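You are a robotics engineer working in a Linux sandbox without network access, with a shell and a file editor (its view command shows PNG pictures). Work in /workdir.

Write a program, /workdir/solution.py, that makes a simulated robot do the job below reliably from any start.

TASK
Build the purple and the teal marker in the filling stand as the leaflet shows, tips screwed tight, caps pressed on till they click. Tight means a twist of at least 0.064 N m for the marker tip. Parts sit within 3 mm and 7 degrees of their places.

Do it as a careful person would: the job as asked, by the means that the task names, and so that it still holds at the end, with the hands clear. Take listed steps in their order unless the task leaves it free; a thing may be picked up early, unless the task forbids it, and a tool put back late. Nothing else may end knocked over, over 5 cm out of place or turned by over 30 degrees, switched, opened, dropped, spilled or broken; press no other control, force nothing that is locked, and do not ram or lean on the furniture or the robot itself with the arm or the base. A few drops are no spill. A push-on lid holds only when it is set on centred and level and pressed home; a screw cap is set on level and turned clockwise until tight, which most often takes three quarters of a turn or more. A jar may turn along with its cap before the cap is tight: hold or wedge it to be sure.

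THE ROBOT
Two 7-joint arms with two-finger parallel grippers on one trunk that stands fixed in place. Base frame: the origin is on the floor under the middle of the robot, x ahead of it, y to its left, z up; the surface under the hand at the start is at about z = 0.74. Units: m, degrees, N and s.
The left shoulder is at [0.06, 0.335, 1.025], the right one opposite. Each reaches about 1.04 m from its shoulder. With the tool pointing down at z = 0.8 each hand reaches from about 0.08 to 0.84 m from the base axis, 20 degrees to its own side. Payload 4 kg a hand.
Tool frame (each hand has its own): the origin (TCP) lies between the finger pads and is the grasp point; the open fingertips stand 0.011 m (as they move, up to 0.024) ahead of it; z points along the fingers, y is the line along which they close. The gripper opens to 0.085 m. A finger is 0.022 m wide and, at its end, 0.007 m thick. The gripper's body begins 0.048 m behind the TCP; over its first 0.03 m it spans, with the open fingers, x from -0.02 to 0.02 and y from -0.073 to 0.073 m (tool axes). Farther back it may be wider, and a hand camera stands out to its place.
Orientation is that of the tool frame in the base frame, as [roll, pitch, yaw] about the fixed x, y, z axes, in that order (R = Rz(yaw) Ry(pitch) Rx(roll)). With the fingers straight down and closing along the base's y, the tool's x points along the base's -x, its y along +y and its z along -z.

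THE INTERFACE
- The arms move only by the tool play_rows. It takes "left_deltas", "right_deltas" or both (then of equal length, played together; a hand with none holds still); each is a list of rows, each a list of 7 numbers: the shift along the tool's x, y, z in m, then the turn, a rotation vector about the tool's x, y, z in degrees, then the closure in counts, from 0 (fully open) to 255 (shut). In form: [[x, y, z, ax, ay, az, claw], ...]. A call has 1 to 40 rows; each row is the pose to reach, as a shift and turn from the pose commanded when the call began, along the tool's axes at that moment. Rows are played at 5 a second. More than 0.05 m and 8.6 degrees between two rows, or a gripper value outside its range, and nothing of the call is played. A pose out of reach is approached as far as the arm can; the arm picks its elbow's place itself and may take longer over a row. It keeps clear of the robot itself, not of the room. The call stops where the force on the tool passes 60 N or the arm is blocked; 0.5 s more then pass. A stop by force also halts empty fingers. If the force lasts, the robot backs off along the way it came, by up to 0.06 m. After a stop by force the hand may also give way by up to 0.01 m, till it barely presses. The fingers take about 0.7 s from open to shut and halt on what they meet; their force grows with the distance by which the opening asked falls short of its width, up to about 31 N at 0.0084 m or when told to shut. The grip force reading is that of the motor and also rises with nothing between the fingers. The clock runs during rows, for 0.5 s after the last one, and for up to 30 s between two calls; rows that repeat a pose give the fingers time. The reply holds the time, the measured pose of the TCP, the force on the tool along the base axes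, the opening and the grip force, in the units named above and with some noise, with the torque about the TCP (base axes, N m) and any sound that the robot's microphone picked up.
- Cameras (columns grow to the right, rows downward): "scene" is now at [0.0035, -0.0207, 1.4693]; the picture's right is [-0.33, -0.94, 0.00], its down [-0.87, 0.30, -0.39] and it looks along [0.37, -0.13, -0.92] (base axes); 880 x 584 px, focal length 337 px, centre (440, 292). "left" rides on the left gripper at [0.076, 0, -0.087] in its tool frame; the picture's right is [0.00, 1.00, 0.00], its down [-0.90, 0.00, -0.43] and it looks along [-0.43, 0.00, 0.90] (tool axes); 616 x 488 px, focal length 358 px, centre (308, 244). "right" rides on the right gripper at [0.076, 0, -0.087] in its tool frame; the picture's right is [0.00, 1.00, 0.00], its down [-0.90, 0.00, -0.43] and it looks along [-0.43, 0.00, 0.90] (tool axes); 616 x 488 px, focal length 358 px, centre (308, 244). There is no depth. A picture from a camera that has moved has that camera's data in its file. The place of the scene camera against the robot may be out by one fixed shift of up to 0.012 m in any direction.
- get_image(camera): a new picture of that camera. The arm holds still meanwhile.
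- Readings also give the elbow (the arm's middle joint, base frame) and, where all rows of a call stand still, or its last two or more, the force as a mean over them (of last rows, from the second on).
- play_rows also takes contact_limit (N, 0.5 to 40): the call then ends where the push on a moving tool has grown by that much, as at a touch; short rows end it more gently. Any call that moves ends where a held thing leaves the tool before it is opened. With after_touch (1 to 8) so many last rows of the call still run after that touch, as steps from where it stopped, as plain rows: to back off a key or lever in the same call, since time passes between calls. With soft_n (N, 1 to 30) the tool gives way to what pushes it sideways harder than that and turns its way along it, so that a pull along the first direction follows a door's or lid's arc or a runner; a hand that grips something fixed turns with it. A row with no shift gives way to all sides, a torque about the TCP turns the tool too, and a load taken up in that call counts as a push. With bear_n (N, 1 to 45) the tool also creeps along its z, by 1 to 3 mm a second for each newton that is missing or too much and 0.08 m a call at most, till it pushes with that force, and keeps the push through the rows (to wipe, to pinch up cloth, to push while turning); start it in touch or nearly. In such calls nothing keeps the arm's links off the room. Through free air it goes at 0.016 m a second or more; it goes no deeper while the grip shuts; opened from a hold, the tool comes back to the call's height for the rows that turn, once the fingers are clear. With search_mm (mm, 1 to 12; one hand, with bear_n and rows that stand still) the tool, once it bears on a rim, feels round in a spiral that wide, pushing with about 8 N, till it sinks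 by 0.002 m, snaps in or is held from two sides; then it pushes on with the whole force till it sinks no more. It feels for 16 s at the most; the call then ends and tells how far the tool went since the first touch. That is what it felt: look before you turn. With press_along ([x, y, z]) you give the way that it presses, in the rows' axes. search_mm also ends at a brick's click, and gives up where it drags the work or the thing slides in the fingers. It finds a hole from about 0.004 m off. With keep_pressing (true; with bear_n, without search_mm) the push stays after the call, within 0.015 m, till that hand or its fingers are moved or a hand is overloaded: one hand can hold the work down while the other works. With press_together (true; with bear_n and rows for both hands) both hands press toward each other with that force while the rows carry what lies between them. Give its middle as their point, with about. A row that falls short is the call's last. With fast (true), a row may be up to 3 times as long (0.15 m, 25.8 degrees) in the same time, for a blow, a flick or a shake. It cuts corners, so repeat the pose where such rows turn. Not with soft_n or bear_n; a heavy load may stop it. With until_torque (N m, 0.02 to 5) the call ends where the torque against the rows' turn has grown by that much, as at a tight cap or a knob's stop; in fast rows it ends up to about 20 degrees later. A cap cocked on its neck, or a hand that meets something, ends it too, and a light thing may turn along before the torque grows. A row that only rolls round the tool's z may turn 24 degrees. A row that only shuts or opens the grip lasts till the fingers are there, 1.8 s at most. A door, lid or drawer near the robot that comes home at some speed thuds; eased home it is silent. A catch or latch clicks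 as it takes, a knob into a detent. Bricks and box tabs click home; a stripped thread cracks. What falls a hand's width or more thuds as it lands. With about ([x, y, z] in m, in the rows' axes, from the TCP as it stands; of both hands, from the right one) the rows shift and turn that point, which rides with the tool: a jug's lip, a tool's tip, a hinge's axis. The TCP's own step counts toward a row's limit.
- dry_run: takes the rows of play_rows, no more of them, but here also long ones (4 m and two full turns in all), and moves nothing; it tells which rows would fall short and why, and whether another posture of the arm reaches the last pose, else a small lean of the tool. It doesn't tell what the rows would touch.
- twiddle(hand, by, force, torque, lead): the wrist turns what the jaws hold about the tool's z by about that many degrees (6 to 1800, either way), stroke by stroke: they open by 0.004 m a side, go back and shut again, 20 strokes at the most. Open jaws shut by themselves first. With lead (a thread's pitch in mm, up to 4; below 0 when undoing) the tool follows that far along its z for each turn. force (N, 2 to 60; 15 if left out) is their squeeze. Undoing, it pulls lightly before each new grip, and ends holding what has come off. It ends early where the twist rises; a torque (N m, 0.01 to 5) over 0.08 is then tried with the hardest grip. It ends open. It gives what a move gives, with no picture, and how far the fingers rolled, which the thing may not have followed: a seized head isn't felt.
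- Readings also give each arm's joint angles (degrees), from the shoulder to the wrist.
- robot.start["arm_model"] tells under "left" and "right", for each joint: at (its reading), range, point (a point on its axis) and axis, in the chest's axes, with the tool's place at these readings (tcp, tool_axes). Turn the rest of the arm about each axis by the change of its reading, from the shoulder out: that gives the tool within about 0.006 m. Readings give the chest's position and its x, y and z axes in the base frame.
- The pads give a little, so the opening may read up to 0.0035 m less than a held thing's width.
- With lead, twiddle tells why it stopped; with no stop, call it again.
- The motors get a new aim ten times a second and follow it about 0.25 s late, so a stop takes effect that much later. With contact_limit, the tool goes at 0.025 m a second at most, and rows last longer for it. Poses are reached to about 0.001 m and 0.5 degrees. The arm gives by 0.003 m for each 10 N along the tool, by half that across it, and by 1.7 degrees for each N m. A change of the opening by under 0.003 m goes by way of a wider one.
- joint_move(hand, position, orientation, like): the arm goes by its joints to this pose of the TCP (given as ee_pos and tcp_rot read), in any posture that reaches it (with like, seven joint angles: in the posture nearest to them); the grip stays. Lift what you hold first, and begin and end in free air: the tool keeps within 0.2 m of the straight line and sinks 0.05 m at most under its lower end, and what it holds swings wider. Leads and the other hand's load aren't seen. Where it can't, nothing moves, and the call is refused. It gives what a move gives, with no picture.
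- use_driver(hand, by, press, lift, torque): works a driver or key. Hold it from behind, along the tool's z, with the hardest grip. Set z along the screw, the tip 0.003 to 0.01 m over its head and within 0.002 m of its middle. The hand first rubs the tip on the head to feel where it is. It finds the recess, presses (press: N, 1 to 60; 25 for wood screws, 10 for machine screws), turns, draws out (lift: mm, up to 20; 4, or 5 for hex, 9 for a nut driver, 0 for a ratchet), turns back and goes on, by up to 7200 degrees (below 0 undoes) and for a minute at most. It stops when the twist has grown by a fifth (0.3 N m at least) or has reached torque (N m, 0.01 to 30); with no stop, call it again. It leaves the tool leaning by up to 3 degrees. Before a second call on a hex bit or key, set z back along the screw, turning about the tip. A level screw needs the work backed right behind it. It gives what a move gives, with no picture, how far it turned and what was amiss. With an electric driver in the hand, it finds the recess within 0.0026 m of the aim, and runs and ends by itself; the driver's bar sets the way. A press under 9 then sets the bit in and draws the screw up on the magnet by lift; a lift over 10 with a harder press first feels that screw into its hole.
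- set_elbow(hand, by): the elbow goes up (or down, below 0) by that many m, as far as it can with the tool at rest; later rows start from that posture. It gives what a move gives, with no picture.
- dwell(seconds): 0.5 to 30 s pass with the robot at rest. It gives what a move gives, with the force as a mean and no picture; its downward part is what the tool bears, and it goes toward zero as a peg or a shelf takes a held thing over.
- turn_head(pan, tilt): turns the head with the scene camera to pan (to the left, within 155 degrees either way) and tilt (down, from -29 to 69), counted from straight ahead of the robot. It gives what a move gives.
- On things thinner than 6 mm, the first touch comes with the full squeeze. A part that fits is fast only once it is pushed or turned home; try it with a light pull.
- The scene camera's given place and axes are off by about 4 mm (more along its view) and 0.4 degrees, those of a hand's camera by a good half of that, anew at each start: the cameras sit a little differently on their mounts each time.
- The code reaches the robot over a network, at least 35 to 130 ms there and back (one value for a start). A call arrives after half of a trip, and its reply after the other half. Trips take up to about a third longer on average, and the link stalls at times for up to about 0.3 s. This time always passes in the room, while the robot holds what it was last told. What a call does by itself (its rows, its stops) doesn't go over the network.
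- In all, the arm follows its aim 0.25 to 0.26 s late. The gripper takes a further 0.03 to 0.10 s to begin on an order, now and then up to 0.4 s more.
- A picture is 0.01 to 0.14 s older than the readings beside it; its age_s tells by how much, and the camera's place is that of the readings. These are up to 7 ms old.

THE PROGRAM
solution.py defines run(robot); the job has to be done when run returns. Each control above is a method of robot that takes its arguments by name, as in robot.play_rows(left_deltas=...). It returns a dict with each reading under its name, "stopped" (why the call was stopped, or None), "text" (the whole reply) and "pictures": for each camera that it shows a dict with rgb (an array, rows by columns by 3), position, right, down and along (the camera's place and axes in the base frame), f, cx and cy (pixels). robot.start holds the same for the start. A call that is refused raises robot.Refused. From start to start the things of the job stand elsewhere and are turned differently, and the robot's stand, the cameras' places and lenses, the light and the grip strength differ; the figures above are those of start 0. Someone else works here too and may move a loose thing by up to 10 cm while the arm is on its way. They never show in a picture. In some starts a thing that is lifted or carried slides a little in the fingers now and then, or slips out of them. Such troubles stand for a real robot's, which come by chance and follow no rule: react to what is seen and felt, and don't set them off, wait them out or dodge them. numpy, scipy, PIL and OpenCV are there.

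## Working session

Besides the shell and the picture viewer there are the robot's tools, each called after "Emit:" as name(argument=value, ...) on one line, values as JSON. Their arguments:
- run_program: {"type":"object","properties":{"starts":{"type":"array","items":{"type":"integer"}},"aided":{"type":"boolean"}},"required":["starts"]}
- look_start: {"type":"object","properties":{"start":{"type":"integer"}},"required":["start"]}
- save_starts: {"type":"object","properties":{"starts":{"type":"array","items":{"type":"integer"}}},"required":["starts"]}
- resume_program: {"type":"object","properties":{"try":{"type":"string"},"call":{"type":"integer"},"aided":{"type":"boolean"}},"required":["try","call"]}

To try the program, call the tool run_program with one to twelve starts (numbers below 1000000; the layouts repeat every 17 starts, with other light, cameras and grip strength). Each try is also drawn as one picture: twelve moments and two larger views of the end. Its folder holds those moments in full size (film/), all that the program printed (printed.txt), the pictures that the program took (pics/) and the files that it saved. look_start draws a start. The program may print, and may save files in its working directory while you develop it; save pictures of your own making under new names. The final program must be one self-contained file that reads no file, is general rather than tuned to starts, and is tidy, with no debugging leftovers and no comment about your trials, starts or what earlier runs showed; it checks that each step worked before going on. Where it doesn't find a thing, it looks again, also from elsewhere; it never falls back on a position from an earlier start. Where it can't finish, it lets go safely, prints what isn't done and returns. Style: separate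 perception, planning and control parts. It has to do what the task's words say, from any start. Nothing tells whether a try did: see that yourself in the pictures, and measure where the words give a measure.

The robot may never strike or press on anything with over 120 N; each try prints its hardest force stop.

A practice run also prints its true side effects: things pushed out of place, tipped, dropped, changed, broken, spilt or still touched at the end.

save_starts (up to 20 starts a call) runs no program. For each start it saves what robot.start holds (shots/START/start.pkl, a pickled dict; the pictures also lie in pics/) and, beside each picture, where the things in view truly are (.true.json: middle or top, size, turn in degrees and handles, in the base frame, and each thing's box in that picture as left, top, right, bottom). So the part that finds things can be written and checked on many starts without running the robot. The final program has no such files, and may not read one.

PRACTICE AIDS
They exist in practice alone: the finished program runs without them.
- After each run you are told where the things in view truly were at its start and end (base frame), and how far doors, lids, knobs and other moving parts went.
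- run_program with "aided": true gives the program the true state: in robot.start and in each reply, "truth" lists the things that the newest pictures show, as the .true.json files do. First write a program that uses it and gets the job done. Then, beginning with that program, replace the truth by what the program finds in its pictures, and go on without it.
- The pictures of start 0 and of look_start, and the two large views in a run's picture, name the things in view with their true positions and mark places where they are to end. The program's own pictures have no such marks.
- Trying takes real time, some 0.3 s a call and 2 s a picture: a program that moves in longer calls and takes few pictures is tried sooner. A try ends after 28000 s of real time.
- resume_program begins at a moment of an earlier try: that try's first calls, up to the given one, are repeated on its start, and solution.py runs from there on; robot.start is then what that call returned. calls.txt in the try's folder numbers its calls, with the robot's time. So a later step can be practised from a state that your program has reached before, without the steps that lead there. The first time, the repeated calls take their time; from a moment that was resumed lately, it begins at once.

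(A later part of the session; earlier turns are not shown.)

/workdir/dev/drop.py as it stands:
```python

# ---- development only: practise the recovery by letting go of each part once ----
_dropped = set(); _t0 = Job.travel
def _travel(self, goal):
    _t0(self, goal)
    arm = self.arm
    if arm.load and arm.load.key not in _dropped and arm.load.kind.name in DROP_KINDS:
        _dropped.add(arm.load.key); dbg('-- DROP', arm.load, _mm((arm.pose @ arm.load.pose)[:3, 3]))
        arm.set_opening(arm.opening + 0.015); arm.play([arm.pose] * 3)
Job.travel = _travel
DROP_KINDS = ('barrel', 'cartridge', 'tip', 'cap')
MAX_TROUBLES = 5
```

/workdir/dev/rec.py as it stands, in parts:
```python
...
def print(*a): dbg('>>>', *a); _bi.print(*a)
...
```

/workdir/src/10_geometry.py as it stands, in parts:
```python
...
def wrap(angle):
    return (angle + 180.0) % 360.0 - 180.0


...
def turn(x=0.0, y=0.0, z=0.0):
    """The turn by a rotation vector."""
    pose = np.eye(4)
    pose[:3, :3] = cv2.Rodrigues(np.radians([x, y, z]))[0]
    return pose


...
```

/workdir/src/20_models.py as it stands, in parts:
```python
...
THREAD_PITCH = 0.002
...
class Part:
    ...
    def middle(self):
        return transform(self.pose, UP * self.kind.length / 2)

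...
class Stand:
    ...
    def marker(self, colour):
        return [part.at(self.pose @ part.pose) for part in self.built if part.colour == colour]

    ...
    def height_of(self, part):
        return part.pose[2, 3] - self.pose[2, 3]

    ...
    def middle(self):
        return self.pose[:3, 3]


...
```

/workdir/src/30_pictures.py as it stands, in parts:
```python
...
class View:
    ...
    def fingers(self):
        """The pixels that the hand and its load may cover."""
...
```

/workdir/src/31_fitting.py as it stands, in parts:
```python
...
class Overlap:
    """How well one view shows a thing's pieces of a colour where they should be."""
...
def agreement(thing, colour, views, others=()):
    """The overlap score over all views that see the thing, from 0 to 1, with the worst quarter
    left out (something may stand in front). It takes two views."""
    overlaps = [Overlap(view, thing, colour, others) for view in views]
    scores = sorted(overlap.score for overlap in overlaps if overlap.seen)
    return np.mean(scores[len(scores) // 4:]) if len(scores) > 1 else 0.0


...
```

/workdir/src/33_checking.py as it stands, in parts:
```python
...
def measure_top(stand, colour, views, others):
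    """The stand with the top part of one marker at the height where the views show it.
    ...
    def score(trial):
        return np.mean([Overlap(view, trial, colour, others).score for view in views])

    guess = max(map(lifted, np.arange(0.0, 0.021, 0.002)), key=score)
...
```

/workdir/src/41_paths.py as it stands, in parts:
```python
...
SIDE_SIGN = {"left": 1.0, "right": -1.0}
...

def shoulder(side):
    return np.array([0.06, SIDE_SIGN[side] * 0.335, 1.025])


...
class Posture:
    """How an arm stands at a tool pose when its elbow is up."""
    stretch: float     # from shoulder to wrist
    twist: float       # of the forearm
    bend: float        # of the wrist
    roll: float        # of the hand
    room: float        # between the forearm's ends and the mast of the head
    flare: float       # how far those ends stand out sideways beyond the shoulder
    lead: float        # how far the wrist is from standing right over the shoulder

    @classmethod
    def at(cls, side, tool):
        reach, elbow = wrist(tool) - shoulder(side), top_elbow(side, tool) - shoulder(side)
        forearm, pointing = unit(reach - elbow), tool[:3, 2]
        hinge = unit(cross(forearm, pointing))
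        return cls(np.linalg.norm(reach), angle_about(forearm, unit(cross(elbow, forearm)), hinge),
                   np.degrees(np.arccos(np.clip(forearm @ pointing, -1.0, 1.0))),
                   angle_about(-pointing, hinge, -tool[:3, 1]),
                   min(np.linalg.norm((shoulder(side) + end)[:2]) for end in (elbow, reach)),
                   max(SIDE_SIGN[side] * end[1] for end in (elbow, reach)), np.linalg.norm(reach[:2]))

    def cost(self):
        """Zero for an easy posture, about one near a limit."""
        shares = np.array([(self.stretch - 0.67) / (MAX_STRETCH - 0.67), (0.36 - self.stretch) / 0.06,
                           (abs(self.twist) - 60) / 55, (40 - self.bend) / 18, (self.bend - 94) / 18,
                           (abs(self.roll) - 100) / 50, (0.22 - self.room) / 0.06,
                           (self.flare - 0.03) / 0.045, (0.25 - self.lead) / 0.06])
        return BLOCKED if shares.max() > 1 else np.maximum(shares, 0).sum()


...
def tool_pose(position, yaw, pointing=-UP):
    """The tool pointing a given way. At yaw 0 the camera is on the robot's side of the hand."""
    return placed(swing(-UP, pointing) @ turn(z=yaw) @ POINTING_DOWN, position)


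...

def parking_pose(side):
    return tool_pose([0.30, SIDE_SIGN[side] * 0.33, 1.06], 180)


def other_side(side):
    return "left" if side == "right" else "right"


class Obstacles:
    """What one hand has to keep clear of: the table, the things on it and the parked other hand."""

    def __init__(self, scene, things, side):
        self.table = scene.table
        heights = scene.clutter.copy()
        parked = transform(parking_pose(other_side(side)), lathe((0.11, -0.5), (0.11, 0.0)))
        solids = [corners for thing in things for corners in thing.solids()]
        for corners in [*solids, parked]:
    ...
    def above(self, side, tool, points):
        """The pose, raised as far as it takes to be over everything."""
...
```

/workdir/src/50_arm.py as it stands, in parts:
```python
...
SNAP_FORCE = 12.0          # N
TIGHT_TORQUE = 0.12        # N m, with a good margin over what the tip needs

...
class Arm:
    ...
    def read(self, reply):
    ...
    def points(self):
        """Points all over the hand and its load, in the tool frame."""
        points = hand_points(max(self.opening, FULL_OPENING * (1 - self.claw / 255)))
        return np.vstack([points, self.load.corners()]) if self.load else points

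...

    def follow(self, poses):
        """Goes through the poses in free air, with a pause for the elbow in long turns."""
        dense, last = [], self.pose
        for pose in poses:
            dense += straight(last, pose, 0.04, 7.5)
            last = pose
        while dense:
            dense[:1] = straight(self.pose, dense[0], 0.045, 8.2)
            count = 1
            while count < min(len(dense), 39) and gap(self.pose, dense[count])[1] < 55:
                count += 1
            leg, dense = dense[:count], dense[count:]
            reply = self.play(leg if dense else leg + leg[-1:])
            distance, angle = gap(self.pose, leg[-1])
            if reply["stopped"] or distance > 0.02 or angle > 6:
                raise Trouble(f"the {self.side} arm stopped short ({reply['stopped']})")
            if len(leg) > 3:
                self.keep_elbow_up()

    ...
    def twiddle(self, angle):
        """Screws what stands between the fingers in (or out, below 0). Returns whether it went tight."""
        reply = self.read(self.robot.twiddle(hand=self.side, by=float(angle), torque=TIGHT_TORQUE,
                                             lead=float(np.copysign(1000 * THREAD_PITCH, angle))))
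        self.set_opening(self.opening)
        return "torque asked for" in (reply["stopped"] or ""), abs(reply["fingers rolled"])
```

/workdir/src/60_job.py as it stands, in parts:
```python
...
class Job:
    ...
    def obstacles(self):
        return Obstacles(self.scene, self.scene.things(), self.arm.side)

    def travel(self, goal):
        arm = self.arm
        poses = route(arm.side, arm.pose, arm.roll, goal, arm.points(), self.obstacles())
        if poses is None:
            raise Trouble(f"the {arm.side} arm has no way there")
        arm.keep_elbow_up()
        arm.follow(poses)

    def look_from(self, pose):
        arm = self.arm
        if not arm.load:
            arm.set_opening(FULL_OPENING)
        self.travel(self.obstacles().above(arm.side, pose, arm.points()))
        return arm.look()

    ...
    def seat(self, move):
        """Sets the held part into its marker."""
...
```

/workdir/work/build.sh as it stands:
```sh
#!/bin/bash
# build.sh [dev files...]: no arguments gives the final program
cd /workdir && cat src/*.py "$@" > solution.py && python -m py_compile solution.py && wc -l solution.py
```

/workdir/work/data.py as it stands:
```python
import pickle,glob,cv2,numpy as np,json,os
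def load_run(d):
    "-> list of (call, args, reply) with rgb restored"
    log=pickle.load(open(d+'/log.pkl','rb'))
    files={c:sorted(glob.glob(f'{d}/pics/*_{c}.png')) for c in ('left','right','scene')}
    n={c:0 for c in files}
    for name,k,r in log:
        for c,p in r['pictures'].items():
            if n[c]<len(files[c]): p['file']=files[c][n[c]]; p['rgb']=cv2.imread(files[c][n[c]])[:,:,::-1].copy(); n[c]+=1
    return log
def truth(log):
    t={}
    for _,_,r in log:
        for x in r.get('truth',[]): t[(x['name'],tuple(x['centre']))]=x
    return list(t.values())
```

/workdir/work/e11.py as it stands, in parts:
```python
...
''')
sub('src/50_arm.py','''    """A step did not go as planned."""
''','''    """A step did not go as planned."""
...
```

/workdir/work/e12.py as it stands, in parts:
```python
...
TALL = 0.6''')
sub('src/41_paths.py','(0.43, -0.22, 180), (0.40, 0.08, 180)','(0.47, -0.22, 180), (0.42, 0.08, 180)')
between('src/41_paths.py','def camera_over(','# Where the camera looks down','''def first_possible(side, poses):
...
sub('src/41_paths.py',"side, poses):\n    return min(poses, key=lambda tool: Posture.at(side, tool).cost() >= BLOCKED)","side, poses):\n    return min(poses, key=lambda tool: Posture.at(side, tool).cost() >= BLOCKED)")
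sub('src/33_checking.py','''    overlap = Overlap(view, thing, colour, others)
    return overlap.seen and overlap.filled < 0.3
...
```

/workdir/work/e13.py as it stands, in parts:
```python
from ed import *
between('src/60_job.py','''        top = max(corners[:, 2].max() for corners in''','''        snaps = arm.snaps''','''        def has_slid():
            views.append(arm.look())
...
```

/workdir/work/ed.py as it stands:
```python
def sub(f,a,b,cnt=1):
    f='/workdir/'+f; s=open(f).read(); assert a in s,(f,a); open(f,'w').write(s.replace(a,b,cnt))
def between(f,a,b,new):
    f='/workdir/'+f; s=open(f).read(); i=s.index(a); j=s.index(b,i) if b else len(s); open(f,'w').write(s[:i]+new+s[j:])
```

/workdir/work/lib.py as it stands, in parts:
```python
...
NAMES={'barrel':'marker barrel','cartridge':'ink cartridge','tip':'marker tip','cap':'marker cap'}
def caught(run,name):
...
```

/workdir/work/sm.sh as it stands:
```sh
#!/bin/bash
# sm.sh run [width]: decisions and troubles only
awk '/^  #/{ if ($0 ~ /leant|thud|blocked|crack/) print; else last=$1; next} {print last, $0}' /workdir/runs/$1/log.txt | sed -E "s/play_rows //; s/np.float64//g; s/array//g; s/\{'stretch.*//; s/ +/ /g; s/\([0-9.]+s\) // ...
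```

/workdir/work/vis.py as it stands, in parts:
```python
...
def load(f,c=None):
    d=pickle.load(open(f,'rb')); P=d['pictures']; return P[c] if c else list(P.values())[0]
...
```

Emit:
run_program(starts=[9,12,13,14,15,16], aided=true)

```text
start 9: the program ran to its end; ended at 743 s after 373 calls; force stops 0; side effects: none; picture: runs/018_start9/film.png
truly, at the start (base frame, m): filling stand middle [0.44, 0.089, 0.759], turned -17.0 degrees; marker barrel middle [0.475, -0.012, 0.751], turned -101.0 degrees; ink cartridge middle [0.583, 0.005, 0.79], turned -82.0 degrees; marker barrel middle [0.508, -0.123, 0.751], turned -90.0 degrees; ink cartridge middle [0.575, 0.06, 0.79], turned -82.0 degrees; marker tip middle [0.573, -0.185, 0.767], turned 163.0 degrees; marker cap middle [0.699, -0.162, 0.756], turned 175.0 degrees; marker tip middle [0.645, 0.026, 0.767], turned 81.0 degrees; marker cap middle [0.617, -0.094, 0.756], turned 5.0 degrees; communion board middle [0.55, 0.295, 0.752], turned -90.0 degrees; communion cup middle [0.675, 0.25, 0.759], turned -90.0 degrees; communion cup middle [0.68, 0.185, 0.759], turned -90.0 degrees; communion cup middle [0.68, 0.315, 0.759], turned -90.0 degrees; cartridge block middle [0.579, 0.033, 0.754], turned -82.0 degrees; communion cup middle [0.675, 0.38, 0.759], turned -90.0 degrees; juice flask middle [0.605, 0.485, 0.779], turned -90.0 degrees
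truly, at the end (base frame, m): filling stand middle [0.439, 0.09, 0.759], turned -18.0 degrees; marker barrel middle [0.402, 0.102, 0.791], turned -18.0 degrees; marker barrel middle [0.478, 0.077, 0.791], turned -108.0 degrees; marker tip middle [0.402, 0.102, 0.852], turned 89.0 degrees; marker cap middle [0.402, 0.102, 0.869], turned 130.0 degrees; marker tip middle [0.478, 0.077, 0.852], turned -28.0 degrees; marker cap middle [0.478, 0.077, 0.869], turned -43.0 degrees; communion board middle [0.55, 0.295, 0.752], turned -90.0 degrees; flask cap middle [0.515, 0.485, 0.748], turned 90.0 degrees; juice flask middle [0.605, 0.485, 0.779], turned -90.0 degrees
Both markers are built.

start 12: the program ran to its end; ended at 710 s after 347 calls; force stops 0; side effects: none; picture: runs/018_start12/film.png
truly, at the start (base frame, m): filling stand middle [0.506, 0.093, 0.759], turned 4.0 degrees; marker barrel middle [0.468, 0.004, 0.751], turned -62.0 degrees; ink cartridge middle [0.645, -0.003, 0.79], turned -80.0 degrees; marker barrel middle [0.696, -0.082, 0.751], turned -90.0 degrees; ink cartridge middle [0.635, 0.052, 0.79], turned -80.0 degrees; marker tip middle [0.62, -0.18, 0.767], turned 45.0 degrees; marker cap middle [0.706, 0.036, 0.756], turned 35.0 degrees; marker tip middle [0.732, 0.087, 0.767], turned -71.0 degrees; marker cap middle [0.672, -0.176, 0.756], turned 21.0 degrees; communion board middle [0.6, 0.295, 0.752], turned -90.0 degrees; cartridge block middle [0.64, 0.025, 0.754], turned -80.0 degrees
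truly, at the end (base frame, m): filling stand middle [0.506, 0.089, 0.759], turned -3.0 degrees; marker barrel middle [0.466, 0.091, 0.791], turned -3.0 degrees; marker barrel middle [0.546, 0.087, 0.791], turned -4.0 degrees; ink cartridge middle [0.546, 0.086, 0.804], turned -121.0 degrees; marker tip middle [0.466, 0.091, 0.852], turned 28.0 degrees; marker cap middle [0.466, 0.091, 0.869], turned 17.0 degrees; marker tip middle [0.546, 0.087, 0.852], turned -149.0 degrees; marker cap middle [0.546, 0.087, 0.869], turned 47.0 degrees; communion board middle [0.6, 0.295, 0.752], turned -90.0 degrees; flask cap middle [0.565, 0.485, 0.748], turned 90.0 degrees
Both markers are built.

start 13: the program ran to its end; ended at 819 s after 399 calls; force stops 0; side effects: none; picture: runs/018_start13/film.png
truly, at the start (base frame, m): filling stand middle [0.633, -0.271, 0.759], turned 139.0 degrees; marker barrel middle [0.676, -0.009, 0.751], turned -99.0 degrees; ink cartridge middle [0.652, 0.068, 0.79], turned -91.0 degrees; marker barrel middle [0.614, -0.157, 0.751], turned -97.0 degrees; ink cartridge middle [0.652, 0.124, 0.79], turned -91.0 degrees; marker tip middle [0.546, 0.044, 0.767], turned 95.0 degrees; marker cap middle [0.546, -0.019, 0.756], turned 3.0 degrees; marker tip middle [0.64, -0.076, 0.767], turned -60.0 degrees; marker cap middle [0.587, 0.013, 0.756], turned 98.0 degrees; communion board middle [0.6, 0.295, 0.752], turned -90.0 degrees; cartridge block middle [0.652, 0.096, 0.754], turned -91.0 degrees; communion cup middle [0.73, 0.185, 0.759], turned -90.0 degrees; communion cup middle [0.725, 0.25, 0.759], turned -90.0 degrees; communion cup middle [0.73, 0.315, 0.759], turned -90.0 degrees; communion cup middle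 [0.725, 0.38, 0.759], turned -90.0 degrees; flask cap middle [0.565, 0.485, 0.748], turned 90.0 degrees
truly, at the end (base frame, m): filling stand middle [0.68, -0.303, 0.759], turned 138.0 degrees; marker barrel middle [0.71, -0.329, 0.791], turned 138.0 degrees; ink cartridge middle [0.71, -0.329, 0.804], turned 177.0 degrees; marker barrel middle [0.65, -0.276, 0.791], turned -132.0 degrees; ink cartridge middle [0.65, -0.276, 0.804], turned 103.0 degrees; marker tip middle [0.71, -0.329, 0.852], turned 97.0 degrees; marker cap middle [0.71, -0.329, 0.869], turned 6.0 degrees; marker tip middle [0.65, -0.276, 0.852], turned -41.0 degrees; marker cap middle [0.65, -0.276, 0.869], turned 57.0 degrees; communion board middle [0.6, 0.295, 0.752], turned -90.0 degrees; flask cap middle [0.565, 0.485, 0.748], turned 90.0 degrees
teal barrel: the stand is not where it was
Both markers are built.

start 14: the program ran to its end; ended at 698 s after 327 calls; force stops 0; side effects: none; picture: runs/018_start14/film.png
truly, at the start (base frame, m): filling stand middle [0.487, 0.048, 0.759], turned -24.0 degrees; marker barrel middle [0.496, -0.075, 0.751], turned -63.0 degrees; ink cartridge middle [0.682, 0.05, 0.79], turned -94.0 degrees; marker barrel middle [0.464, -0.136, 0.751], turned -83.0 degrees; ink cartridge middle [0.685, 0.106, 0.79], turned -94.0 degrees; marker tip middle [0.693, -0.096, 0.767], turned -179.0 degrees; marker cap middle [0.608, 0.012, 0.756], turned 176.0 degrees; marker tip middle [0.616, 0.098, 0.767], turned 25.0 degrees; marker cap middle [0.631, -0.214, 0.756], turned 148.0 degrees; communion board middle [0.55, 0.295, 0.752], turned -90.0 degrees; communion cup middle [0.68, 0.185, 0.759], turned -90.0 degrees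; communion cup middle [0.675, 0.25, 0.759], turned -90.0 degrees; cartridge block middle [0.683, 0.078, 0.754], turned -94.0 degrees; communion cup middle [0.68, 0.315, 0.759], turned -90.0 degrees; communion cup middle [0.675, 0.38, 0.759], turned -90.0 degrees; brass cross middle [0.69, 0.445, 0.792], turned -90.0 degrees
truly, at the end (base frame, m): filling stand middle [0.487, 0.047, 0.759], turned -26.0 degrees; marker barrel middle [0.451, 0.064, 0.791], turned -116.0 degrees; ink cartridge middle [0.451, 0.064, 0.804], turned -164.0 degrees; marker barrel middle [0.523, 0.029, 0.791], turned -116.0 degrees; ink cartridge middle [0.523, 0.03, 0.804], turned 168.0 degrees; marker tip middle [0.451, 0.064, 0.852], turned 171.0 degrees; marker cap middle [0.451, 0.064, 0.869], turned -179.0 degrees; marker tip middle [0.523, 0.029, 0.852], turned -16.0 degrees; marker cap middle [0.523, 0.029, 0.869], turned 151.0 degrees; communion board middle [0.55, 0.295, 0.752], turned -90.0 degrees; flask cap middle [0.515, 0.485, 0.748], turned 90.0 degrees; juice flask middle [0.605, 0.485, 0.779], turned -90.0 degrees
Both markers are built.

start 15: the program ran to its end; ended at 749 s after 372 calls; force stops 0; side effects: none; picture: runs/018_start15/film.png
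truly, at the start (base frame, m): filling stand middle [0.435, 0.052, 0.759], turned -91.0 degrees; marker barrel middle [0.512, -0.082, 0.751], turned -95.0 degrees; ink cartridge middle [0.6, 0.032, 0.79], turned -99.0 degrees; marker barrel middle [0.632, -0.06, 0.751], turned -81.0 degrees; ink cartridge middle [0.609, 0.087, 0.79], turned -99.0 degrees; marker tip middle [0.642, -0.145, 0.767], turned -174.0 degrees; marker cap middle [0.63, -0.189, 0.756], turned 23.0 degrees; marker tip middle [0.508, -0.14, 0.767], turned -148.0 degrees; marker cap middle [0.55, -0.198, 0.756], turned -81.0 degrees; communion board middle [0.55, 0.295, 0.752], turned -90.0 degrees; communion cup middle [0.68, 0.185, 0.759], turned -90.0 degrees; cartridge block middle [0.605, 0.06, 0.754], turned -99.0 degrees; communion cup middle [0.675, 0.25, 0.759], turned -90.0 degrees; communion cup middle [0.68, 0.315, 0.759], turned -90.0 degrees; communion cup middle [0.675, 0.38, 0.759], turned -90.0 degrees; brass cross middle [0.69, 0.445, 0.792], turned -90.0 degrees
truly, at the end (base frame, m): filling stand middle [0.439, 0.054, 0.759], turned -106.0 degrees; marker barrel middle [0.45, 0.092, 0.791], turned 163.0 degrees; marker barrel middle [0.428, 0.015, 0.791], turned -106.0 degrees; marker tip middle [0.45, 0.092, 0.852], turned 169.0 degrees; marker cap middle [0.45, 0.092, 0.869], turned -8.0 degrees; marker tip middle [0.428, 0.015, 0.852], turned -165.0 degrees; marker cap middle [0.428, 0.015, 0.869], turned -157.0 degrees; communion board middle [0.55, 0.295, 0.752], turned -90.0 degrees
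Both markers are built.

start 16: the program ran to its end; ended at 702 s after 340 calls; force stops 0; side effects: none; picture: runs/018_start16/film.png
truly, at the start (base frame, m): filling stand middle [0.527, 0.06, 0.759], turned -177.0 degrees; marker barrel middle [0.507, -0.071, 0.751], turned -96.0 degrees; ink cartridge middle [0.673, -0.06, 0.79], turned -97.0 degrees; marker barrel middle [0.401, -0.044, 0.751], turned -109.0 degrees; ink cartridge middle [0.68, -0.005, 0.79], turned -97.0 degrees; marker tip middle [0.667, -0.163, 0.767], turned -92.0 degrees; marker cap middle [0.557, 0.133, 0.756], turned -91.0 degrees; marker tip middle [0.617, -0.052, 0.767], turned 91.0 degrees; marker cap middle [0.722, -0.146, 0.756], turned 91.0 degrees; communion board middle [0.55, 0.295, 0.752], turned -90.0 degrees; communion cup middle [0.675, 0.25, 0.759], turned -90.0 degrees; communion cup middle [0.68, 0.185, 0.759], turned -90.0 degrees; communion cup middle [0.68, 0.315, 0.759], turned -90.0 degrees; communion cup middle [0.675, 0.38, 0.759], turned -90.0 degrees; flask cap middle [0.515, 0.485, 0.748], turned 90.0 degrees; juice flask middle [0.605, 0.485, 0.779], turned -90.0 degrees
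truly, at the end (base frame, m): filling stand middle [0.527, 0.06, 0.759], turned -177.0 degrees; marker barrel middle [0.567, 0.062, 0.791], turned 3.0 degrees; marker barrel middle [0.487, 0.058, 0.791], turned -177.0 degrees; marker tip middle [0.567, 0.062, 0.852], turned -60.0 degrees; marker cap middle [0.567, 0.062, 0.869], turned -133.0 degrees; marker tip middle [0.487, 0.058, 0.852], turned 108.0 degrees; marker cap middle [0.487, 0.058, 0.869], turned 124.0 degrees; communion board middle [0.55, 0.295, 0.752], turned -90.0 degrees; flask cap middle [0.515, 0.485, 0.748], turned 90.0 degrees; juice flask middle [0.605, 0.485, 0.779], turned -90.0 degrees
Both markers are built.
```

```bash
cd /workdir
cd work && cat > t38.py <<'EOF'
from lib import *
import sys,pickle
# when does the stand move?
for run in sys.argv[1:]:
    log=pickle.load(open(f'/workdir/runs/{run}/log.pkl','rb')); last=None; out=[]
    for i,(n,k,r) in enumerate(log):
        for t in r.get('truth',[]) or []:
            if t['name']=='filling stand':
                p=np.array([*np.array(t['centre'][:2])*1e3,t['yaw']])
                if last is not None and np.abs(wrap(p-last[1])).max()>1.5:
                    out.append('#%d-%d %s %s'%(last[0],i,wrap(p-last[1]).round(),sorted({log[j][0] if log[j][0]!='play_rows' else ('search' if 'search_mm' in log[j][1] else 'bear' if 'bear_n' in log[j][1] else 'rows') for j in range(last[0],i)}-{'get_image','set_elbow'})))
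                last=(i,p)
    E=np.array([[r['right_elbow'][1],r['left_elbow'][1]] for n,k,r in log[2:] if 'right_elbow' in r])
    print(run,'elbows %.2f %.2f'%(E[8:,0].min(),E[8:,1].max()),out)
EOF
python t38.py $(cd ../runs; ls -d 017* 018*); cd ..; grep -c "leant" runs/01[78]*/log.txt | tr '\n' ' '; grep -h "search_mm" runs/01[78]*/log.txt | wc -l
```

```text
017_start10 elbows -0.43 0.47 ["#296-297 [ -1.  -4. -10.] ['twiddle']"]
017_start11 elbows -0.43 0.39 ["#253-254 [-1. -1. -4.] ['twiddle']"]
017_start12 elbows -0.39 0.31 []
017_start13 elbows -0.41 0.34 []
017_start3 elbows -0.39 0.40 ["#244-245 [-3. -2. -8.] ['twiddle']"]
017_start5 elbows -0.38 0.32 []
017_start8 elbows -0.39 0.44 ["#299-300 [ 0.  2. -2.] ['twiddle']"]
017_start9 elbows -0.44 0.38 ["#356-357 [-2. -3. -7.] ['twiddle']"]
018_start12 elbows -0.35 0.31 ["#233-234 [ 0. -4. -7.] ['twiddle']"]
018_start13 elbows -0.44 0.35 ['#38-39 [ 47. -32.   0.] []']
018_start14 elbows -0.34 0.33 ["#214-215 [ 0. -1. -2.] ['twiddle']"]
018_start15 elbows -0.41 0.39 ["#252-253 [  6.   1. -11.] ['twiddle']", "#296-297 [-2.  1. -4.] ['twiddle']"]
018_start16 elbows -0.40 0.38 []
018_start9 elbows -0.37 0.38 []
runs/017_start10/log.txt:0 runs/017_start11/log.txt:0 runs/017_start12/log.txt:0 runs/017_start13/log.txt:0 runs/017_start3/log.txt:0 runs/017_start5/log.txt:0 runs/017_start8/log.txt:0 runs/017_start9/log.txt:0 runs/018_start12/log.txt:0 runs/018_start13/log.txt:0 runs/018_start14/log.txt:0 runs/018_start15/log.txt:0 runs/018_start16/log.txt:0 runs/018_start9/log.txt:0 6
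```

```bash
cd /workdir/work && cat > e14.py <<'EOF'
from ed import *
sub('src/50_arm.py','''        reply = self.read(self.robot.twiddle(hand=self.side, by=float(angle), torque=TIGHT_TORQUE,
                                             lead=float(np.copysign(1000 * THREAD_PITCH, angle))))''','''        reply = self.read(self.robot.twiddle(hand=self.side, by=float(angle), force=SCREWING_GRIP,
                                             torque=TIGHT_TORQUE, lead=1000 * THREAD_PITCH))''')
sub('src/50_arm.py','''"""Screws what stands between the fingers in (or out, below 0). Returns whether it went tight."""''','''"""Screws in what stands between the fingers. Returns whether it went tight, and the turn."""''')
sub('src/50_arm.py','TIGHT_TORQUE = ','SCREWING_GRIP = 10.0       # N: the pads slip on a tight tip before the stand turns along\nTIGHT_TORQUE = ')
EOF
python e14.py; cd ..; work/build.sh dev/rec.py dev/hooks.py dev/drop.py
```

```text
2105 solution.py
```

Emit:
run_program(starts=[0,1,2,4,6,7], aided=true)

```text
start 0: the program ran to its end; ended at 442 s after 264 calls; force stops 0; side effects: none; picture: runs/019_start0/film.png
truly, at the start (base frame, m): filling stand middle [0.428, 0.077, 0.759], turned 178.0 degrees; marker barrel middle [0.472, -0.019, 0.751], turned -82.0 degrees; ink cartridge middle [0.66, -0.006, 0.79], turned -69.0 degrees; marker barrel middle [0.54, -0.123, 0.751], turned -102.0 degrees; ink cartridge middle [0.64, 0.047, 0.79], turned -69.0 degrees; marker tip middle [0.696, -0.086, 0.767], turned -105.0 degrees; marker cap middle [0.619, -0.081, 0.756], turned -79.0 degrees; marker tip middle [0.731, 0.063, 0.767], turned 117.0 degrees; marker cap middle [0.641, -0.256, 0.756], turned 163.0 degrees; communion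 board middle [0.55, 0.295, 0.752], turned -90.0 degrees; communion cup middle [0.68, 0.185, 0.759], turned -90.0 degrees; communion cup middle [0.675, 0.25, 0.759], turned -90.0 degrees; cartridge block middle [0.65, 0.02, 0.754], turned -69.0 degrees; communion cup middle [0.68, 0.315, 0.759], turned -90.0 degrees; communion cup middle [0.675, 0.38, 0.759], turned -90.0 degrees; brass cross middle [0.69, 0.445, 0.792], turned -90.0 degrees
truly, at the end (base frame, m): filling stand middle [0.428, 0.077, 0.759], turned 178.0 degrees; marker barrel middle [0.472, -0.019, 0.751], turned -82.0 degrees; ink cartridge middle [0.66, -0.006, 0.79], turned -69.0 degrees; marker barrel middle [0.54, -0.123, 0.751], turned -102.0 degrees; ink cartridge middle [0.64, 0.047, 0.79], turned -69.0 degrees; marker tip middle [0.696, -0.086, 0.767], turned -105.0 degrees; marker cap middle [0.619, -0.081, 0.756], turned -79.0 degrees; marker tip middle [0.731, 0.063, 0.767], turned 117.0 degrees; marker cap middle [0.641, -0.256, 0.756], turned 163.0 degrees; communion board middle [0.55, 0.295, 0.752], turned -90.0 degrees; flask cap middle [0.515, 0.485, 0.748], turned 90.0 degrees; juice flask middle [0.605, 0.485, 0.779], turned -90.0 degrees
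purple barrel: the right arm stopped short (None)
purple barrel: the right arm stopped short (None)
purple barrel: the right arm stopped short (None)
purple barrel: the right arm stopped short (None)
purple barrel: the right arm stopped short (None)
teal barrel: the right arm stopped short (None)
teal barrel: the right arm stopped short (None)
teal barrel: the right arm stopped short (None)
teal barrel: the right arm stopped short (None)
teal barrel: the right arm stopped short (None)
Not done: purple barrel, teal barrel, purple cartridge, teal cartridge, purple tip, teal tip, purple cap, teal cap.

start 1: the program ran to its end; ended at 461 s after 242 calls; force stops 0; side effects: none; picture: runs/019_start1/film.png
truly, at the start (base frame, m): filling stand middle [0.456, 0.106, 0.759], turned 5.0 degrees; marker barrel middle [0.52, -0.045, 0.751], turned -107.0 degrees; ink cartridge middle [0.652, 0.016, 0.79], turned -94.0 degrees; marker barrel middle [0.558, -0.172, 0.751], turned -127.0 degrees; ink cartridge middle [0.656, 0.072, 0.79], turned -94.0 degrees; marker tip middle [0.509, 0.013, 0.767], turned 67.0 degrees; marker cap middle [0.692, -0.092, 0.756], turned 74.0 degrees; marker tip middle [0.379, -0.078, 0.767], turned 112.0 degrees; marker cap middle [0.738, -0.05, 0.756], turned 130.0 degrees; communion board middle [0.55, 0.295, 0.752], turned -90.0 degrees; communion cup middle [0.675, 0.25, 0.759], turned -90.0 degrees; communion cup middle [0.68, 0.315, 0.759], turned -90.0 degrees; communion cup middle [0.68, 0.185, 0.759], turned -90.0 degrees; communion cup middle [0.675, 0.38, 0.759], turned -90.0 degrees; flask cap middle [0.515, 0.485, 0.748], turned 90.0 degrees; juice flask middle [0.605, 0.485, 0.779], turned -90.0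 degrees
truly, at the end (base frame, m): filling stand middle [0.456, 0.106, 0.759], turned 5.0 degrees; marker barrel middle [0.416, 0.103, 0.791], turned 5.0 degrees; ink cartridge middle [0.652, 0.016, 0.79], turned -94.0 degrees; marker barrel middle [0.496, 0.11, 0.791], turned 5.0 degrees; ink cartridge middle [0.656, 0.072, 0.79], turned -94.0 degrees; marker tip middle [0.509, 0.013, 0.767], turned 67.0 degrees; marker cap middle [0.692, -0.092, 0.756], turned 74.0 degrees; marker tip middle [0.379, -0.078, 0.767], turned 112.0 degrees; marker cap middle [0.738, -0.05, 0.756], turned 130.0 degrees; communion board middle [0.55, 0.295, 0.752], turned -90.0 degrees; flask cap middle [0.515, 0.485, 0.748], turned 90.0 degrees; juice flask middle [0.605, 0.485, 0.779], turned -90.0 degrees
teal barrel: it is not where it was
teal barrel: it slipped out of the fingers
teal barrel: it is not where it was
teal barrel: it is not where it was
teal barrel: it is not where it was
purple barrel: it slipped out of the fingers
purple barrel: it is not where it was
purple barrel: it is not where it was
purple barrel: it is not where it was
purple barrel: it is not where it was
Not done: purple barrel, teal barrel, purple cartridge, teal cartridge, purple tip, teal tip, purple cap, teal cap.

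start 2: the program ran to its end; ended at 908 s after 431 calls; force stops 0; side effects: none; picture: runs/019_start2/film.png
truly, at the start (base frame, m): filling stand middle [0.504, 0.04, 0.759], turned -6.0 degrees; marker barrel middle [0.526, -0.044, 0.751], turned -81.0 degrees; ink cartridge middle [0.681, 0.06, 0.79], turned -88.0 degrees; marker barrel middle [0.46, -0.121, 0.751], turned -82.0 degrees; ink cartridge middle [0.679, 0.116, 0.79], turned -88.0 degrees; marker tip middle [0.656, -0.111, 0.767], turned -176.0 degrees; marker cap middle [0.639, -0.239, 0.756], turned -171.0 degrees; marker tip middle [0.571, -0.143, 0.767], turned -4.0 degrees; marker cap middle [0.647, -0.042, 0.756], turned -36.0 degrees; communion board middle [0.55, 0.295, 0.752], turned -90.0 degrees; communion cup middle [0.68, 0.185, 0.759], turned -90.0 degrees; cartridge block middle [0.68, 0.088, 0.754], turned -88.0 degrees; communion cup middle [0.675, 0.25, 0.759], turned -90.0 degrees; communion cup middle [0.68, 0.315, 0.759], turned -90.0 degrees
truly, at the end (base frame, m): filling stand middle [0.504, 0.04, 0.759], turned -6.0 degrees; marker barrel middle [0.464, 0.044, 0.791], turned -6.0 degrees; ink cartridge middle [0.464, 0.044, 0.804], turned 16.0 degrees; marker barrel middle [0.544, 0.036, 0.791], turned -5.0 degrees; ink cartridge middle [0.544, 0.036, 0.804], turned -73.0 degrees; marker tip middle [0.464, 0.044, 0.852], turned -163.0 degrees; marker cap middle [0.464, 0.044, 0.869], turned -125.0 degrees; marker tip middle [0.544, 0.036, 0.852], turned 1.0 degrees; marker cap middle [0.544, 0.036, 0.869], turned -63.0 degrees; communion board middle [0.55, 0.295, 0.752], turned -90.0 degrees; flask cap middle [0.515, 0.485, 0.748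], turned 90.0 degrees; juice flask middle [0.605, 0.485, 0.779], turned -90.0 degrees
teal barrel: it slipped out of the fingers
purple barrel: it slipped out of the fingers
purple cartridge: it slipped out of the fingers
teal cartridge: it slipped out of the fingers
purple tip: it slipped out of the fingers
teal tip: it slipped out of the fingers
purple cap: it slipped out of the fingers
teal cap: it slipped out of the fingers
Both markers are built.

start 4: the program ran to its end; ended at 972 s after 480 calls; force stops 0; side effects: none; picture: runs/019_start4/film.png
truly, at the start (base frame, m): filling stand middle [0.51, 0.057, 0.759], turned -102.0 degrees; marker barrel middle [0.467, -0.067, 0.751], turned -92.0 degrees; ink cartridge middle [0.634, -0.051, 0.79], turned -93.0 degrees; marker barrel middle [0.557, -0.121, 0.751], turned -109.0 degrees; ink cartridge middle [0.637, 0.004, 0.79], turned -93.0 degrees; marker tip middle [0.674, -0.218, 0.767], turned -133.0 degrees; marker cap middle [0.365, -0.103, 0.756], turned -14.0 degrees; marker tip middle [0.546, -0.181, 0.767], turned 73.0 degrees; marker cap middle [0.714, -0.061, 0.756], turned 129.0 degrees; communion board middle [0.55, 0.295, 0.752], turned -90.0 degrees; cartridge block middle [0.635, -0.024, 0.754], turned -93.0 degrees; communion cup middle [0.675, 0.25, 0.759], turned -90.0 degrees; communion cup middle [0.68, 0.185, 0.759], turned -90.0 degrees; communion cup middle [0.68, 0.315, 0.759], turned -90.0 degrees
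truly, at the end (base frame, m): filling stand middle [0.51, 0.057, 0.759], turned -103.0 degrees; marker barrel middle [0.519, 0.096, 0.791], turned -103.0 degrees; ink cartridge middle [0.519, 0.096, 0.804], turned 164.0 degrees; marker barrel middle [0.501, 0.018, 0.791], turned -13.0 degrees; marker tip middle [0.519, 0.096, 0.852], turned -5.0 degrees; marker cap middle [0.519, 0.096, 0.869], turned 113.0 degrees; marker tip middle [0.501, 0.018, 0.852], turned -133.0 degrees; marker cap middle [0.501, 0.018, 0.869], turned -150.0 degrees; communion board middle [0.55, 0.295, 0.752], turned -90.0 degrees; flask cap middle [0.515, 0.485, 0.748], turned 90.0 degrees; juice flask middle [0.605, 0.485, 0.779], turned -90.0 degrees
purple barrel: it slipped out of the fingers
teal barrel: it slipped out of the fingers
purple cartridge: it slipped out of the fingers
teal cartridge: it slipped out of the fingers
purple tip: it slipped out of the fingers
teal tip: it slipped out of the fingers
purple cap: it slipped out of the fingers
teal cap: it slipped out of the fingers
Both markers are built.

start 6: the program ran to its end; ended at 999 s after 500 calls; force stops 0; side effects: none; picture: runs/019_start6/film.png
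truly, at the start (base frame, m): filling stand middle [0.511, 0.05, 0.759], turned 1.0 degrees; marker barrel middle [0.586, -0.081, 0.751], turned -95.0 degrees; ink cartridge middle [0.688, 0.059, 0.79], turned -79.0 degrees; marker barrel middle [0.552, -0.028, 0.751], turned -90.0 degrees; ink cartridge middle [0.678, 0.114, 0.79], turned -79.0 degrees; marker tip middle [0.69, -0.031, 0.767], turned -174.0 degrees; marker cap middle [0.561, -0.125, 0.756], turned -9.0 degrees; marker tip middle [0.784, -0.04, 0.767], turned 2.0 degrees; marker cap middle [0.637, -0.186, 0.756], turned -40.0 degrees; communion board middle [0.6, 0.295, 0.752], turned -90.0 degrees; cartridge block middle [0.683, 0.086, 0.754], turned -79.0 degrees; communion cup middle [0.725, 0.25, 0.759], turned -90.0 degrees; communion cup middle [0.73, 0.185, 0.759], turned -90.0 degrees; communion cup middle [0.73, 0.315, 0.759], turned -90.0 degrees; communion cup middle [0.725, 0.38, 0.759], turned -90.0 degrees; flask cap middle [0.565, 0.485, 0.748], turned 90.0 degrees
truly, at the end (base frame, m): filling stand middle [0.511, 0.05, 0.759], turned 1.0 degrees; marker barrel middle [0.471, 0.049, 0.791], turned 2.0 degrees; marker barrel middle [0.551, 0.05, 0.791], turned 2.0 degrees; ink cartridge middle [0.551, 0.05, 0.804], turned -137.0 degrees; marker tip middle [0.471, 0.049, 0.852], turned 166.0 degrees; marker cap middle [0.471, 0.049, 0.869], turned 0.0 degrees; marker tip middle [0.551, 0.05, 0.852], turned 5.0 degrees; marker cap middle [0.551, 0.05, 0.869], turned -58.0 degrees; communion board middle [0.6, 0.295, 0.752], turned -90.0 degrees; flask cap middle [0.565, 0.485, 0.748], turned 90.0 degrees
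purple barrel: it slipped out of the fingers
teal barrel: it slipped out of the fingers
purple cartridge: it slipped out of the fingers
teal cartridge: it slipped out of the fingers
purple tip: it slipped out of the fingers
teal tip: it slipped out of the fingers
purple cap: it slipped out of the fingers
teal cap: it slipped out of the fingers
Both markers are built.

start 7: the program ran to its end; ended at 1013 s after 525 calls; force stops 0; side effects: none; picture: runs/019_start7/film.png
truly, at the start (base frame, m): filling stand middle [0.567, 0.068, 0.759], turned -94.0 degrees; marker barrel middle [0.442, 0.0, 0.751], turned -56.0 degrees; ink cartridge middle [0.667, -0.007, 0.79], turned -97.0 degrees; marker barrel middle [0.502, -0.156, 0.751], turned -106.0 degrees; ink cartridge middle [0.674, 0.049, 0.79], turned -97.0 degrees; marker tip middle [0.592, -0.196, 0.767], turned -39.0 degrees; marker cap middle [0.47, 0.102, 0.756], turned 18.0 degrees; marker tip middle [0.587, -0.069, 0.767], turned -84.0 degrees; marker cap middle [0.413, -0.131, 0.756], turned -24.0 degrees; communion board middle [0.55, 0.295, 0.752], turned -90.0 degrees; communion cup middle [0.675, 0.25, 0.759], turned -90.0 degrees; communion cup middle [0.68, 0.315, 0.759], turned -90.0 degrees; communion cup middle [0.68, 0.185, 0.759], turned -90.0 degrees; communion cup middle [0.675, 0.38, 0.759], turned -90.0 degrees; flask cap middle [0.515, 0.485, 0.748], turned 90.0 degrees; juice flask middle [0.605, 0.485, 0.779], turned -90.0 degrees
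truly, at the end (base frame, m): filling stand middle [0.563, 0.065, 0.759], turned -92.0 degrees; marker barrel middle [0.565, 0.105, 0.791], turned -92.0 degrees; ink cartridge middle [0.565, 0.105, 0.804], turned -41.0 degrees; marker barrel middle [0.562, 0.025, 0.791], turned -2.0 degrees; ink cartridge middle [0.561, 0.025, 0.804], turned -22.0 degrees; marker tip middle [0.565, 0.105, 0.858], turned 104.0 degrees; marker cap middle [0.47, 0.102, 0.756], turned 18.0 degrees; marker tip middle [0.562, 0.025, 0.852], turned 68.0 degrees; marker cap middle [0.562, 0.025, 0.869], turned 126.0 degrees; communion board middle [0.55, 0.295, 0.752], turned -90.0 degrees; flask cap middle [0.515, 0.485, 0.748], turned 90.0 degrees; juice flask middle [0.605, 0.485, 0.779], turned -90.0 degrees
purple barrel: it slipped out of the fingers
teal barrel: it slipped out of the fingers
purple cartridge: it slipped out of the fingers
teal cartridge: it slipped out of the fingers
teal tip: it slipped out of the fingers
purple tip: it slipped out of the fingers
purple tip: it is not to be seen
purple tip: it is not to be seen
purple tip: it is not to be seen
purple tip: it is not to be seen
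teal cap: it slipped out of the fingers
Not done: purple tip, purple cap.
```

```bash
cd /workdir && grep -B3 -m1 "stopped short" runs/019_start0/log.txt | sed -E "s/play_rows //; s/ +/ /g" | cut -c1-330; work/sm.sh 019_start1 200 | sed -n '/DROP/,$p' | head -9; work/sm.sh 019_start7 200 | sed -n '/DROP purple tip/,$p' | head -9; grep -h twiddle runs/019*/log.txt | sed -E "s/ +/ /g; s/J \[.*E \[[^]]*\]//; s/\{'hand': //; s/'force.*'lead': 2.0\}//; s/\[0.*w 0/w 0/; s/the twist at the wrist rose to the //g" | cut -c1-170; cd work; python t38.py $(cd ../runs; ls -d 019*)
```

```text
 #44 picture right
 #45 t=75.4 r 10 [0.3902, 0.0404, 0.9514] [178.7, 1.2, 51.3] F [-0.4, -0.3, 0.9] w 0.0853 J [36, 33, -22, 82, 14, 69, -8] E [0.25, -0.2, 1.38] 
 #46 t=77.6 r 10 [0.3836, 0.1368, 0.9988] [161.2, 18.4, 76.9] F [-0.9, -0.3, 0.6] w 0.0853 J [60, 50, -18, 45, 34, 103, 8] E [0.22, -0.05, 1.29] ['right hand out of reach, approached as far as the arm can: row 8 (row 8: the arm would meet the other arm; short by 0.026 m and 6.0 degrees)']
>>> purple barrel: the right arm stopped short (None)
#69 -- DROP teal barrel [495.5 109.7 808.6]
#71 >>> teal barrel: it slipped out of the fingers
#73 == survey teal barrel
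#86 * find_stand [455.5 106.2 777.7] 5.3
#86 * fit_marker [-0. 0.2 0. ] 0.22 seat [495.5 109.9] [89 66 103 0 50 105] [116 93 133 0 61 127]
#86 * measure_top None
#86 * find_parts purple barrel [520 -45 750] lying -16 | purple cap [691 -92 756] | teal cap [738 -50 756] | purple cartridge [652 16 790] | teal cartridge [656 72 790] | purple tip [508 13 767] | tea
#86 == take cost 0.0 right teal barrel tool [495.5 108.8 838. ] yaw -177 tilt 0 lean 0 spin None 
#88 * track_resting None
#321 -- DROP purple tip [565.9 102.2 879.5]
#323 >>> purple tip: it slipped out of the fingers
#325 == survey purple tip
#340 * find_stand [563.6 65. 777.5] -92.3
#340 * fit_marker [0.1 -0.1 0. ] 0.13 seat [565.1 104.5] [178 163 157 48 95 209] [239 230 231 76 113 281]
#340 * measure_top None
#340 * find_parts teal cap [413 -131 756] | purple cap [470 102 756] MISSING purple tip
#355 * find_stand [563.5 65. 777.5] -92.4
#355 * fit_marker [0.1 -0. 0. ] 0.08 seat [565. 104.5] [171 166 160 46 94 202 214 92 0 0 136 161] [239 230 231 76 113 281 297 117 0 0 189 216]
 #271 twiddle t=545.1 r 0 'right', 'by': 1424.7088351446378,  w 0.0355  ['fingers rolled: 910.0', 'strokes: 6']
 #272 twiddle t=570.2 r 0 'right', 'by': 514.7088351446378,  w 0.0355  torque asked for ['fingers rolled: 144.0', 'strokes: 3', 'stopped: torque asked for']
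 #320 twiddle t=706.3 r 0 'right', 'by': 1472.1921353367127,  w 0.0355  ['fingers rolled: 900.0', 'strokes: 6']
 #321 twiddle t=731.1 r 0 'right', 'by': 572.1921353367127,  w 0.0355  torque asked for ['fingers rolled: 141.0', 'strokes: 3', 'stopped: torque asked for']
 #318 twiddle t=603.8 r 0 'right', 'by': 1371.751057439071,  w 0.0365  ['fingers rolled: 900.0', 'strokes: 6']
 #319 twiddle t=637.4 r 0 'right', 'by': 471.751057439071,  w 0.0353  torque asked for ['fingers rolled: 187.0', 'strokes: 4', 'stopped: torque asked for']
 #368 twiddle t=773.7 r 0 'right', 'by': 1535.1287846001094,  w 0.035  ['fingers rolled: 910.0', 'strokes: 6']
 #369 twiddle t=798.1 r 0 'right', 'by': 625.1287846001094,  w 0.0356  torque asked for ['fingers rolled: 144.0', 'strokes: 3', 'stopped: torque asked for']
 #314 twiddle t=594.5 r 0 'right', 'by': 1480.0577071091557,  w 0.0354  ['fingers rolled: 910.0', 'strokes: 6']
 #315 twiddle t=619.6 r 0 'right', 'by': 570.0577071091557,  w 0.0365  torque asked for ['fingers rolled: 144.0', 'strokes: 3', 'stopped: torque asked for']
 #386 twiddle t=791.5 r 0 'right', 'by': 1288.8315002113902,  w 0.0355  ['fingers rolled: 890.0', 'strokes: 6']
 #387 twiddle t=825.2 r 0 'right', 'by': 398.8315002113902,  w 0.0364  torque asked for ['fingers rolled: 193.0', 'strokes: 4', 'stopped: torque asked for']
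 #298 twiddle t=592.7 r 0 'right', 'by': 1376.7288838791956,  w 0.0356  ['fingers rolled: 910.0', 'strokes: 6']
 #299 twiddle t=617.6 r 0 'right', 'by': 466.72888387919556,  w 0.0364  torque asked for ['fingers rolled: 143.0', 'strokes: 3', 'stopped: torque asked for']
019_start0 elbows -0.54 0.33 []
019_start1 elbows -0.40 0.32 []
019_start2 elbows -0.40 0.32 []
019_start4 elbows -0.41 0.30 []
019_start6 elbows -0.39 0.34 []
019_start7 elbows -0.44 0.31 ["#88-89 [-3. -3.  2.] ['dwell']"]
```

```bash
cd /workdir/work && cat > e15.py <<'EOF'
from ed import *
sub('src/33_checking.py','''        return np.mean([Overlap(view, trial, colour, others).score for view in views])
''','''        return agreement(trial, colour, views, others)
''')
sub('src/41_paths.py','''    room: float        # between the forearm's ends and the mast of the head
''','''    room: float        # between the forearm's ends and the mast of the head or the parked hand
''')
sub('src/41_paths.py','''                   min(np.linalg.norm((shoulder(side) + end)[:2]) for end in (elbow, reach)),
''','''                   min(np.linalg.norm((shoulder(side) + end)[:2] - post) for end in (elbow, reach)
                       for post in ((0.0, 0.0), parking_spot(other_side(side)))),
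''')
between('src/41_paths.py','def parking_pose','class Obstacles','''def parking_pose(side):
    return tool_pose([*parking_spot(side), 1.06], 180)


''')
sub('src/41_paths.py','''def shoulder(side):''','''def other_side(side):
    return "left" if side == "right" else "right"


def parking_spot(side):
    return 0.28, SIDE_SIGN[side] * 0.34


def shoulder(side):''')
sub('src/50_arm.py','''    def follow(self, poses):
        """Goes through the poses in free air, with a pause for the elbow in long turns."""''','''    def follow(self, poses, slack=0.02):
        """Goes through the poses in free air, with a pause for the elbow in long turns.
        It may fall short of the last one by the slack."""''')
sub('src/50_arm.py','''            if reply["stopped"] or distance > 0.02 or angle > 6:''','''            if reply["stopped"] or max(distance, angle / 300) > (0.02 if dense else slack):''')
sub('src/60_job.py','def travel(self, goal):','def travel(self, goal, slack=0.02):')
sub('src/60_job.py','        arm.follow(poses)\n','        arm.follow(poses, slack)\n')
sub('src/60_job.py','self.travel(self.obstacles().above(arm.side, pose, arm.points()))','self.travel(self.obstacles().above(arm.side, pose, arm.points()), slack=0.07)')
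sub('dev/drop.py','def _travel(self, goal):\n    _t0(self, goal)','def _travel(self, goal, **k):\n    _t0(self, goal, **k)')
EOF
python e15.py; cat > t39.py <<'EOF'
from lib import *
import sys
for run in sys.argv[1:]:
    log=pickle.load(open(f'/workdir/runs/{run}/log.pkl','rb')); o=[]
    for i,(st,colour,V,others),r in caught(run,'measure_top'):
        top=st.marker(colour)[-1]; seat=st.seat(*top.key); s=measure_top(st,colour,V,others)
        T=[t for j in range(i-14,i+1) for t in log[j][2].get('truth',[]) or [] if t['name']==NAMES[top.kind.name] and np.linalg.norm(np.array(t['centre'][:2])-seat.middle()[:2])<0.01]
        true=round(1e3*(T[-1]['centre'][2]-seat.middle()[2]),1) if T else None
        est=s and round(1e3*(s.height_of(s.marker(colour)[-1])-top.kind.seat),1)
        if (true is None)!=(est is None) or (true is not None and abs(true-est)>(1.6 if len(V)==2 else 3)): o.append(f'#{i} {top} n={len(V)} true {true} est {est}')
    print(run,o)
EOF
python t39.py $(cd ../runs; ls -d 019* 018* 017_start12); grep -E "E \[[-0-9.]*, -0.(4[6-9]|5)" ../runs/019_start0/log.txt | head -3 | cut -c1-220; grep -B4 -m1 -E "E \[[-0-9.]*, -0.(4[6-9]|5)" ../runs/019_start0/log.txt | cut -c1-200
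```

```text
017_start12 []
018_start12 []
018_start13 ['#293 teal tip n=2 true 0.9 est -1.1']
018_start14 ['#265 teal tip n=2 true 1.0 est -1.1']
018_start15 []
018_start16 []
018_start9 []
019_start0 []
019_start1 []
019_start2 ['#329 teal tip n=2 true 0.8 est -0.9']
019_start4 []
019_start6 ['#323 purple tip n=2 true 1.4 est -0.3']
019_start7 []
  #121 play_rows t=201.4 r 16  [0.4474, -0.1303, 1.0282] [179.7, -25.6, 90.3] F [-1.0, -0.8, -0.4] w 0.0853 J [-40, 47, -94, 98, 33, 66, 35] E [0.29, -0.53, 1.32]  
  #145 play_rows t=242.5 r 15  [0.4503, -0.1332, 1.0283] [-180.0, -25.6, 89.9] F [0.1, 0.4, -0.1] w 0.0853 J [-38, 32, -74, 97, 10, 60, 56] E [0.23, -0.48, 1.38]  
  #169 play_rows t=282.8 r 16  [0.4499, -0.1318, 1.0296] [-179.9, -25.1, 90.0] F [0.2, 0.5, -0.3] w 0.0853 J [-40, 42, -87, 97, 25, 64, 42] E [0.26, -0.52, 1.34]  
  #118 play_rows t=193.4 r 2  [0.3849, 0.1367, 0.9975] [161.5, 18.6, 76.9] F [0.4, -0.1, 0.2] w 0.0853 J [60, 51, -20, 45, 36, 103, 8] E [0.23, -0.05, 1.29]  
  #119 play_rows t=196.6 r 8  [0.3856, 0.1379, 1.0289] [161.5, 18.6, 76.9] F [-0.1, -0.5, 0.0] w 0.0853 J [52, 57, -57, 38, 64, 118, 2] E [0.28, -0.06, 1.26]  ['right hand out of reach, approached as 
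== survey purple barrel
  #120 set_elbow t=197.5 r 0 {'hand': 'right', 'by': 0.04510282413619148} [0.3857, 0.1379, 1.0285] [161.6, 18.6, 76.9] F [-0.7, -0.1, 0.6] w 0.0853 J [52, 57, -57, 38, 64, 118, 2] E [0.28, -0.06, 1.26
  #121 play_rows t=201.4 r 16  [0.4474, -0.1303, 1.0282] [179.7, -25.6, 90.3] F [-1.0, -0.8, -0.4] w 0.0853 J [-40, 47, -94, 98, 33, 66, 35] E [0.29, -0.53, 1.32]  
```

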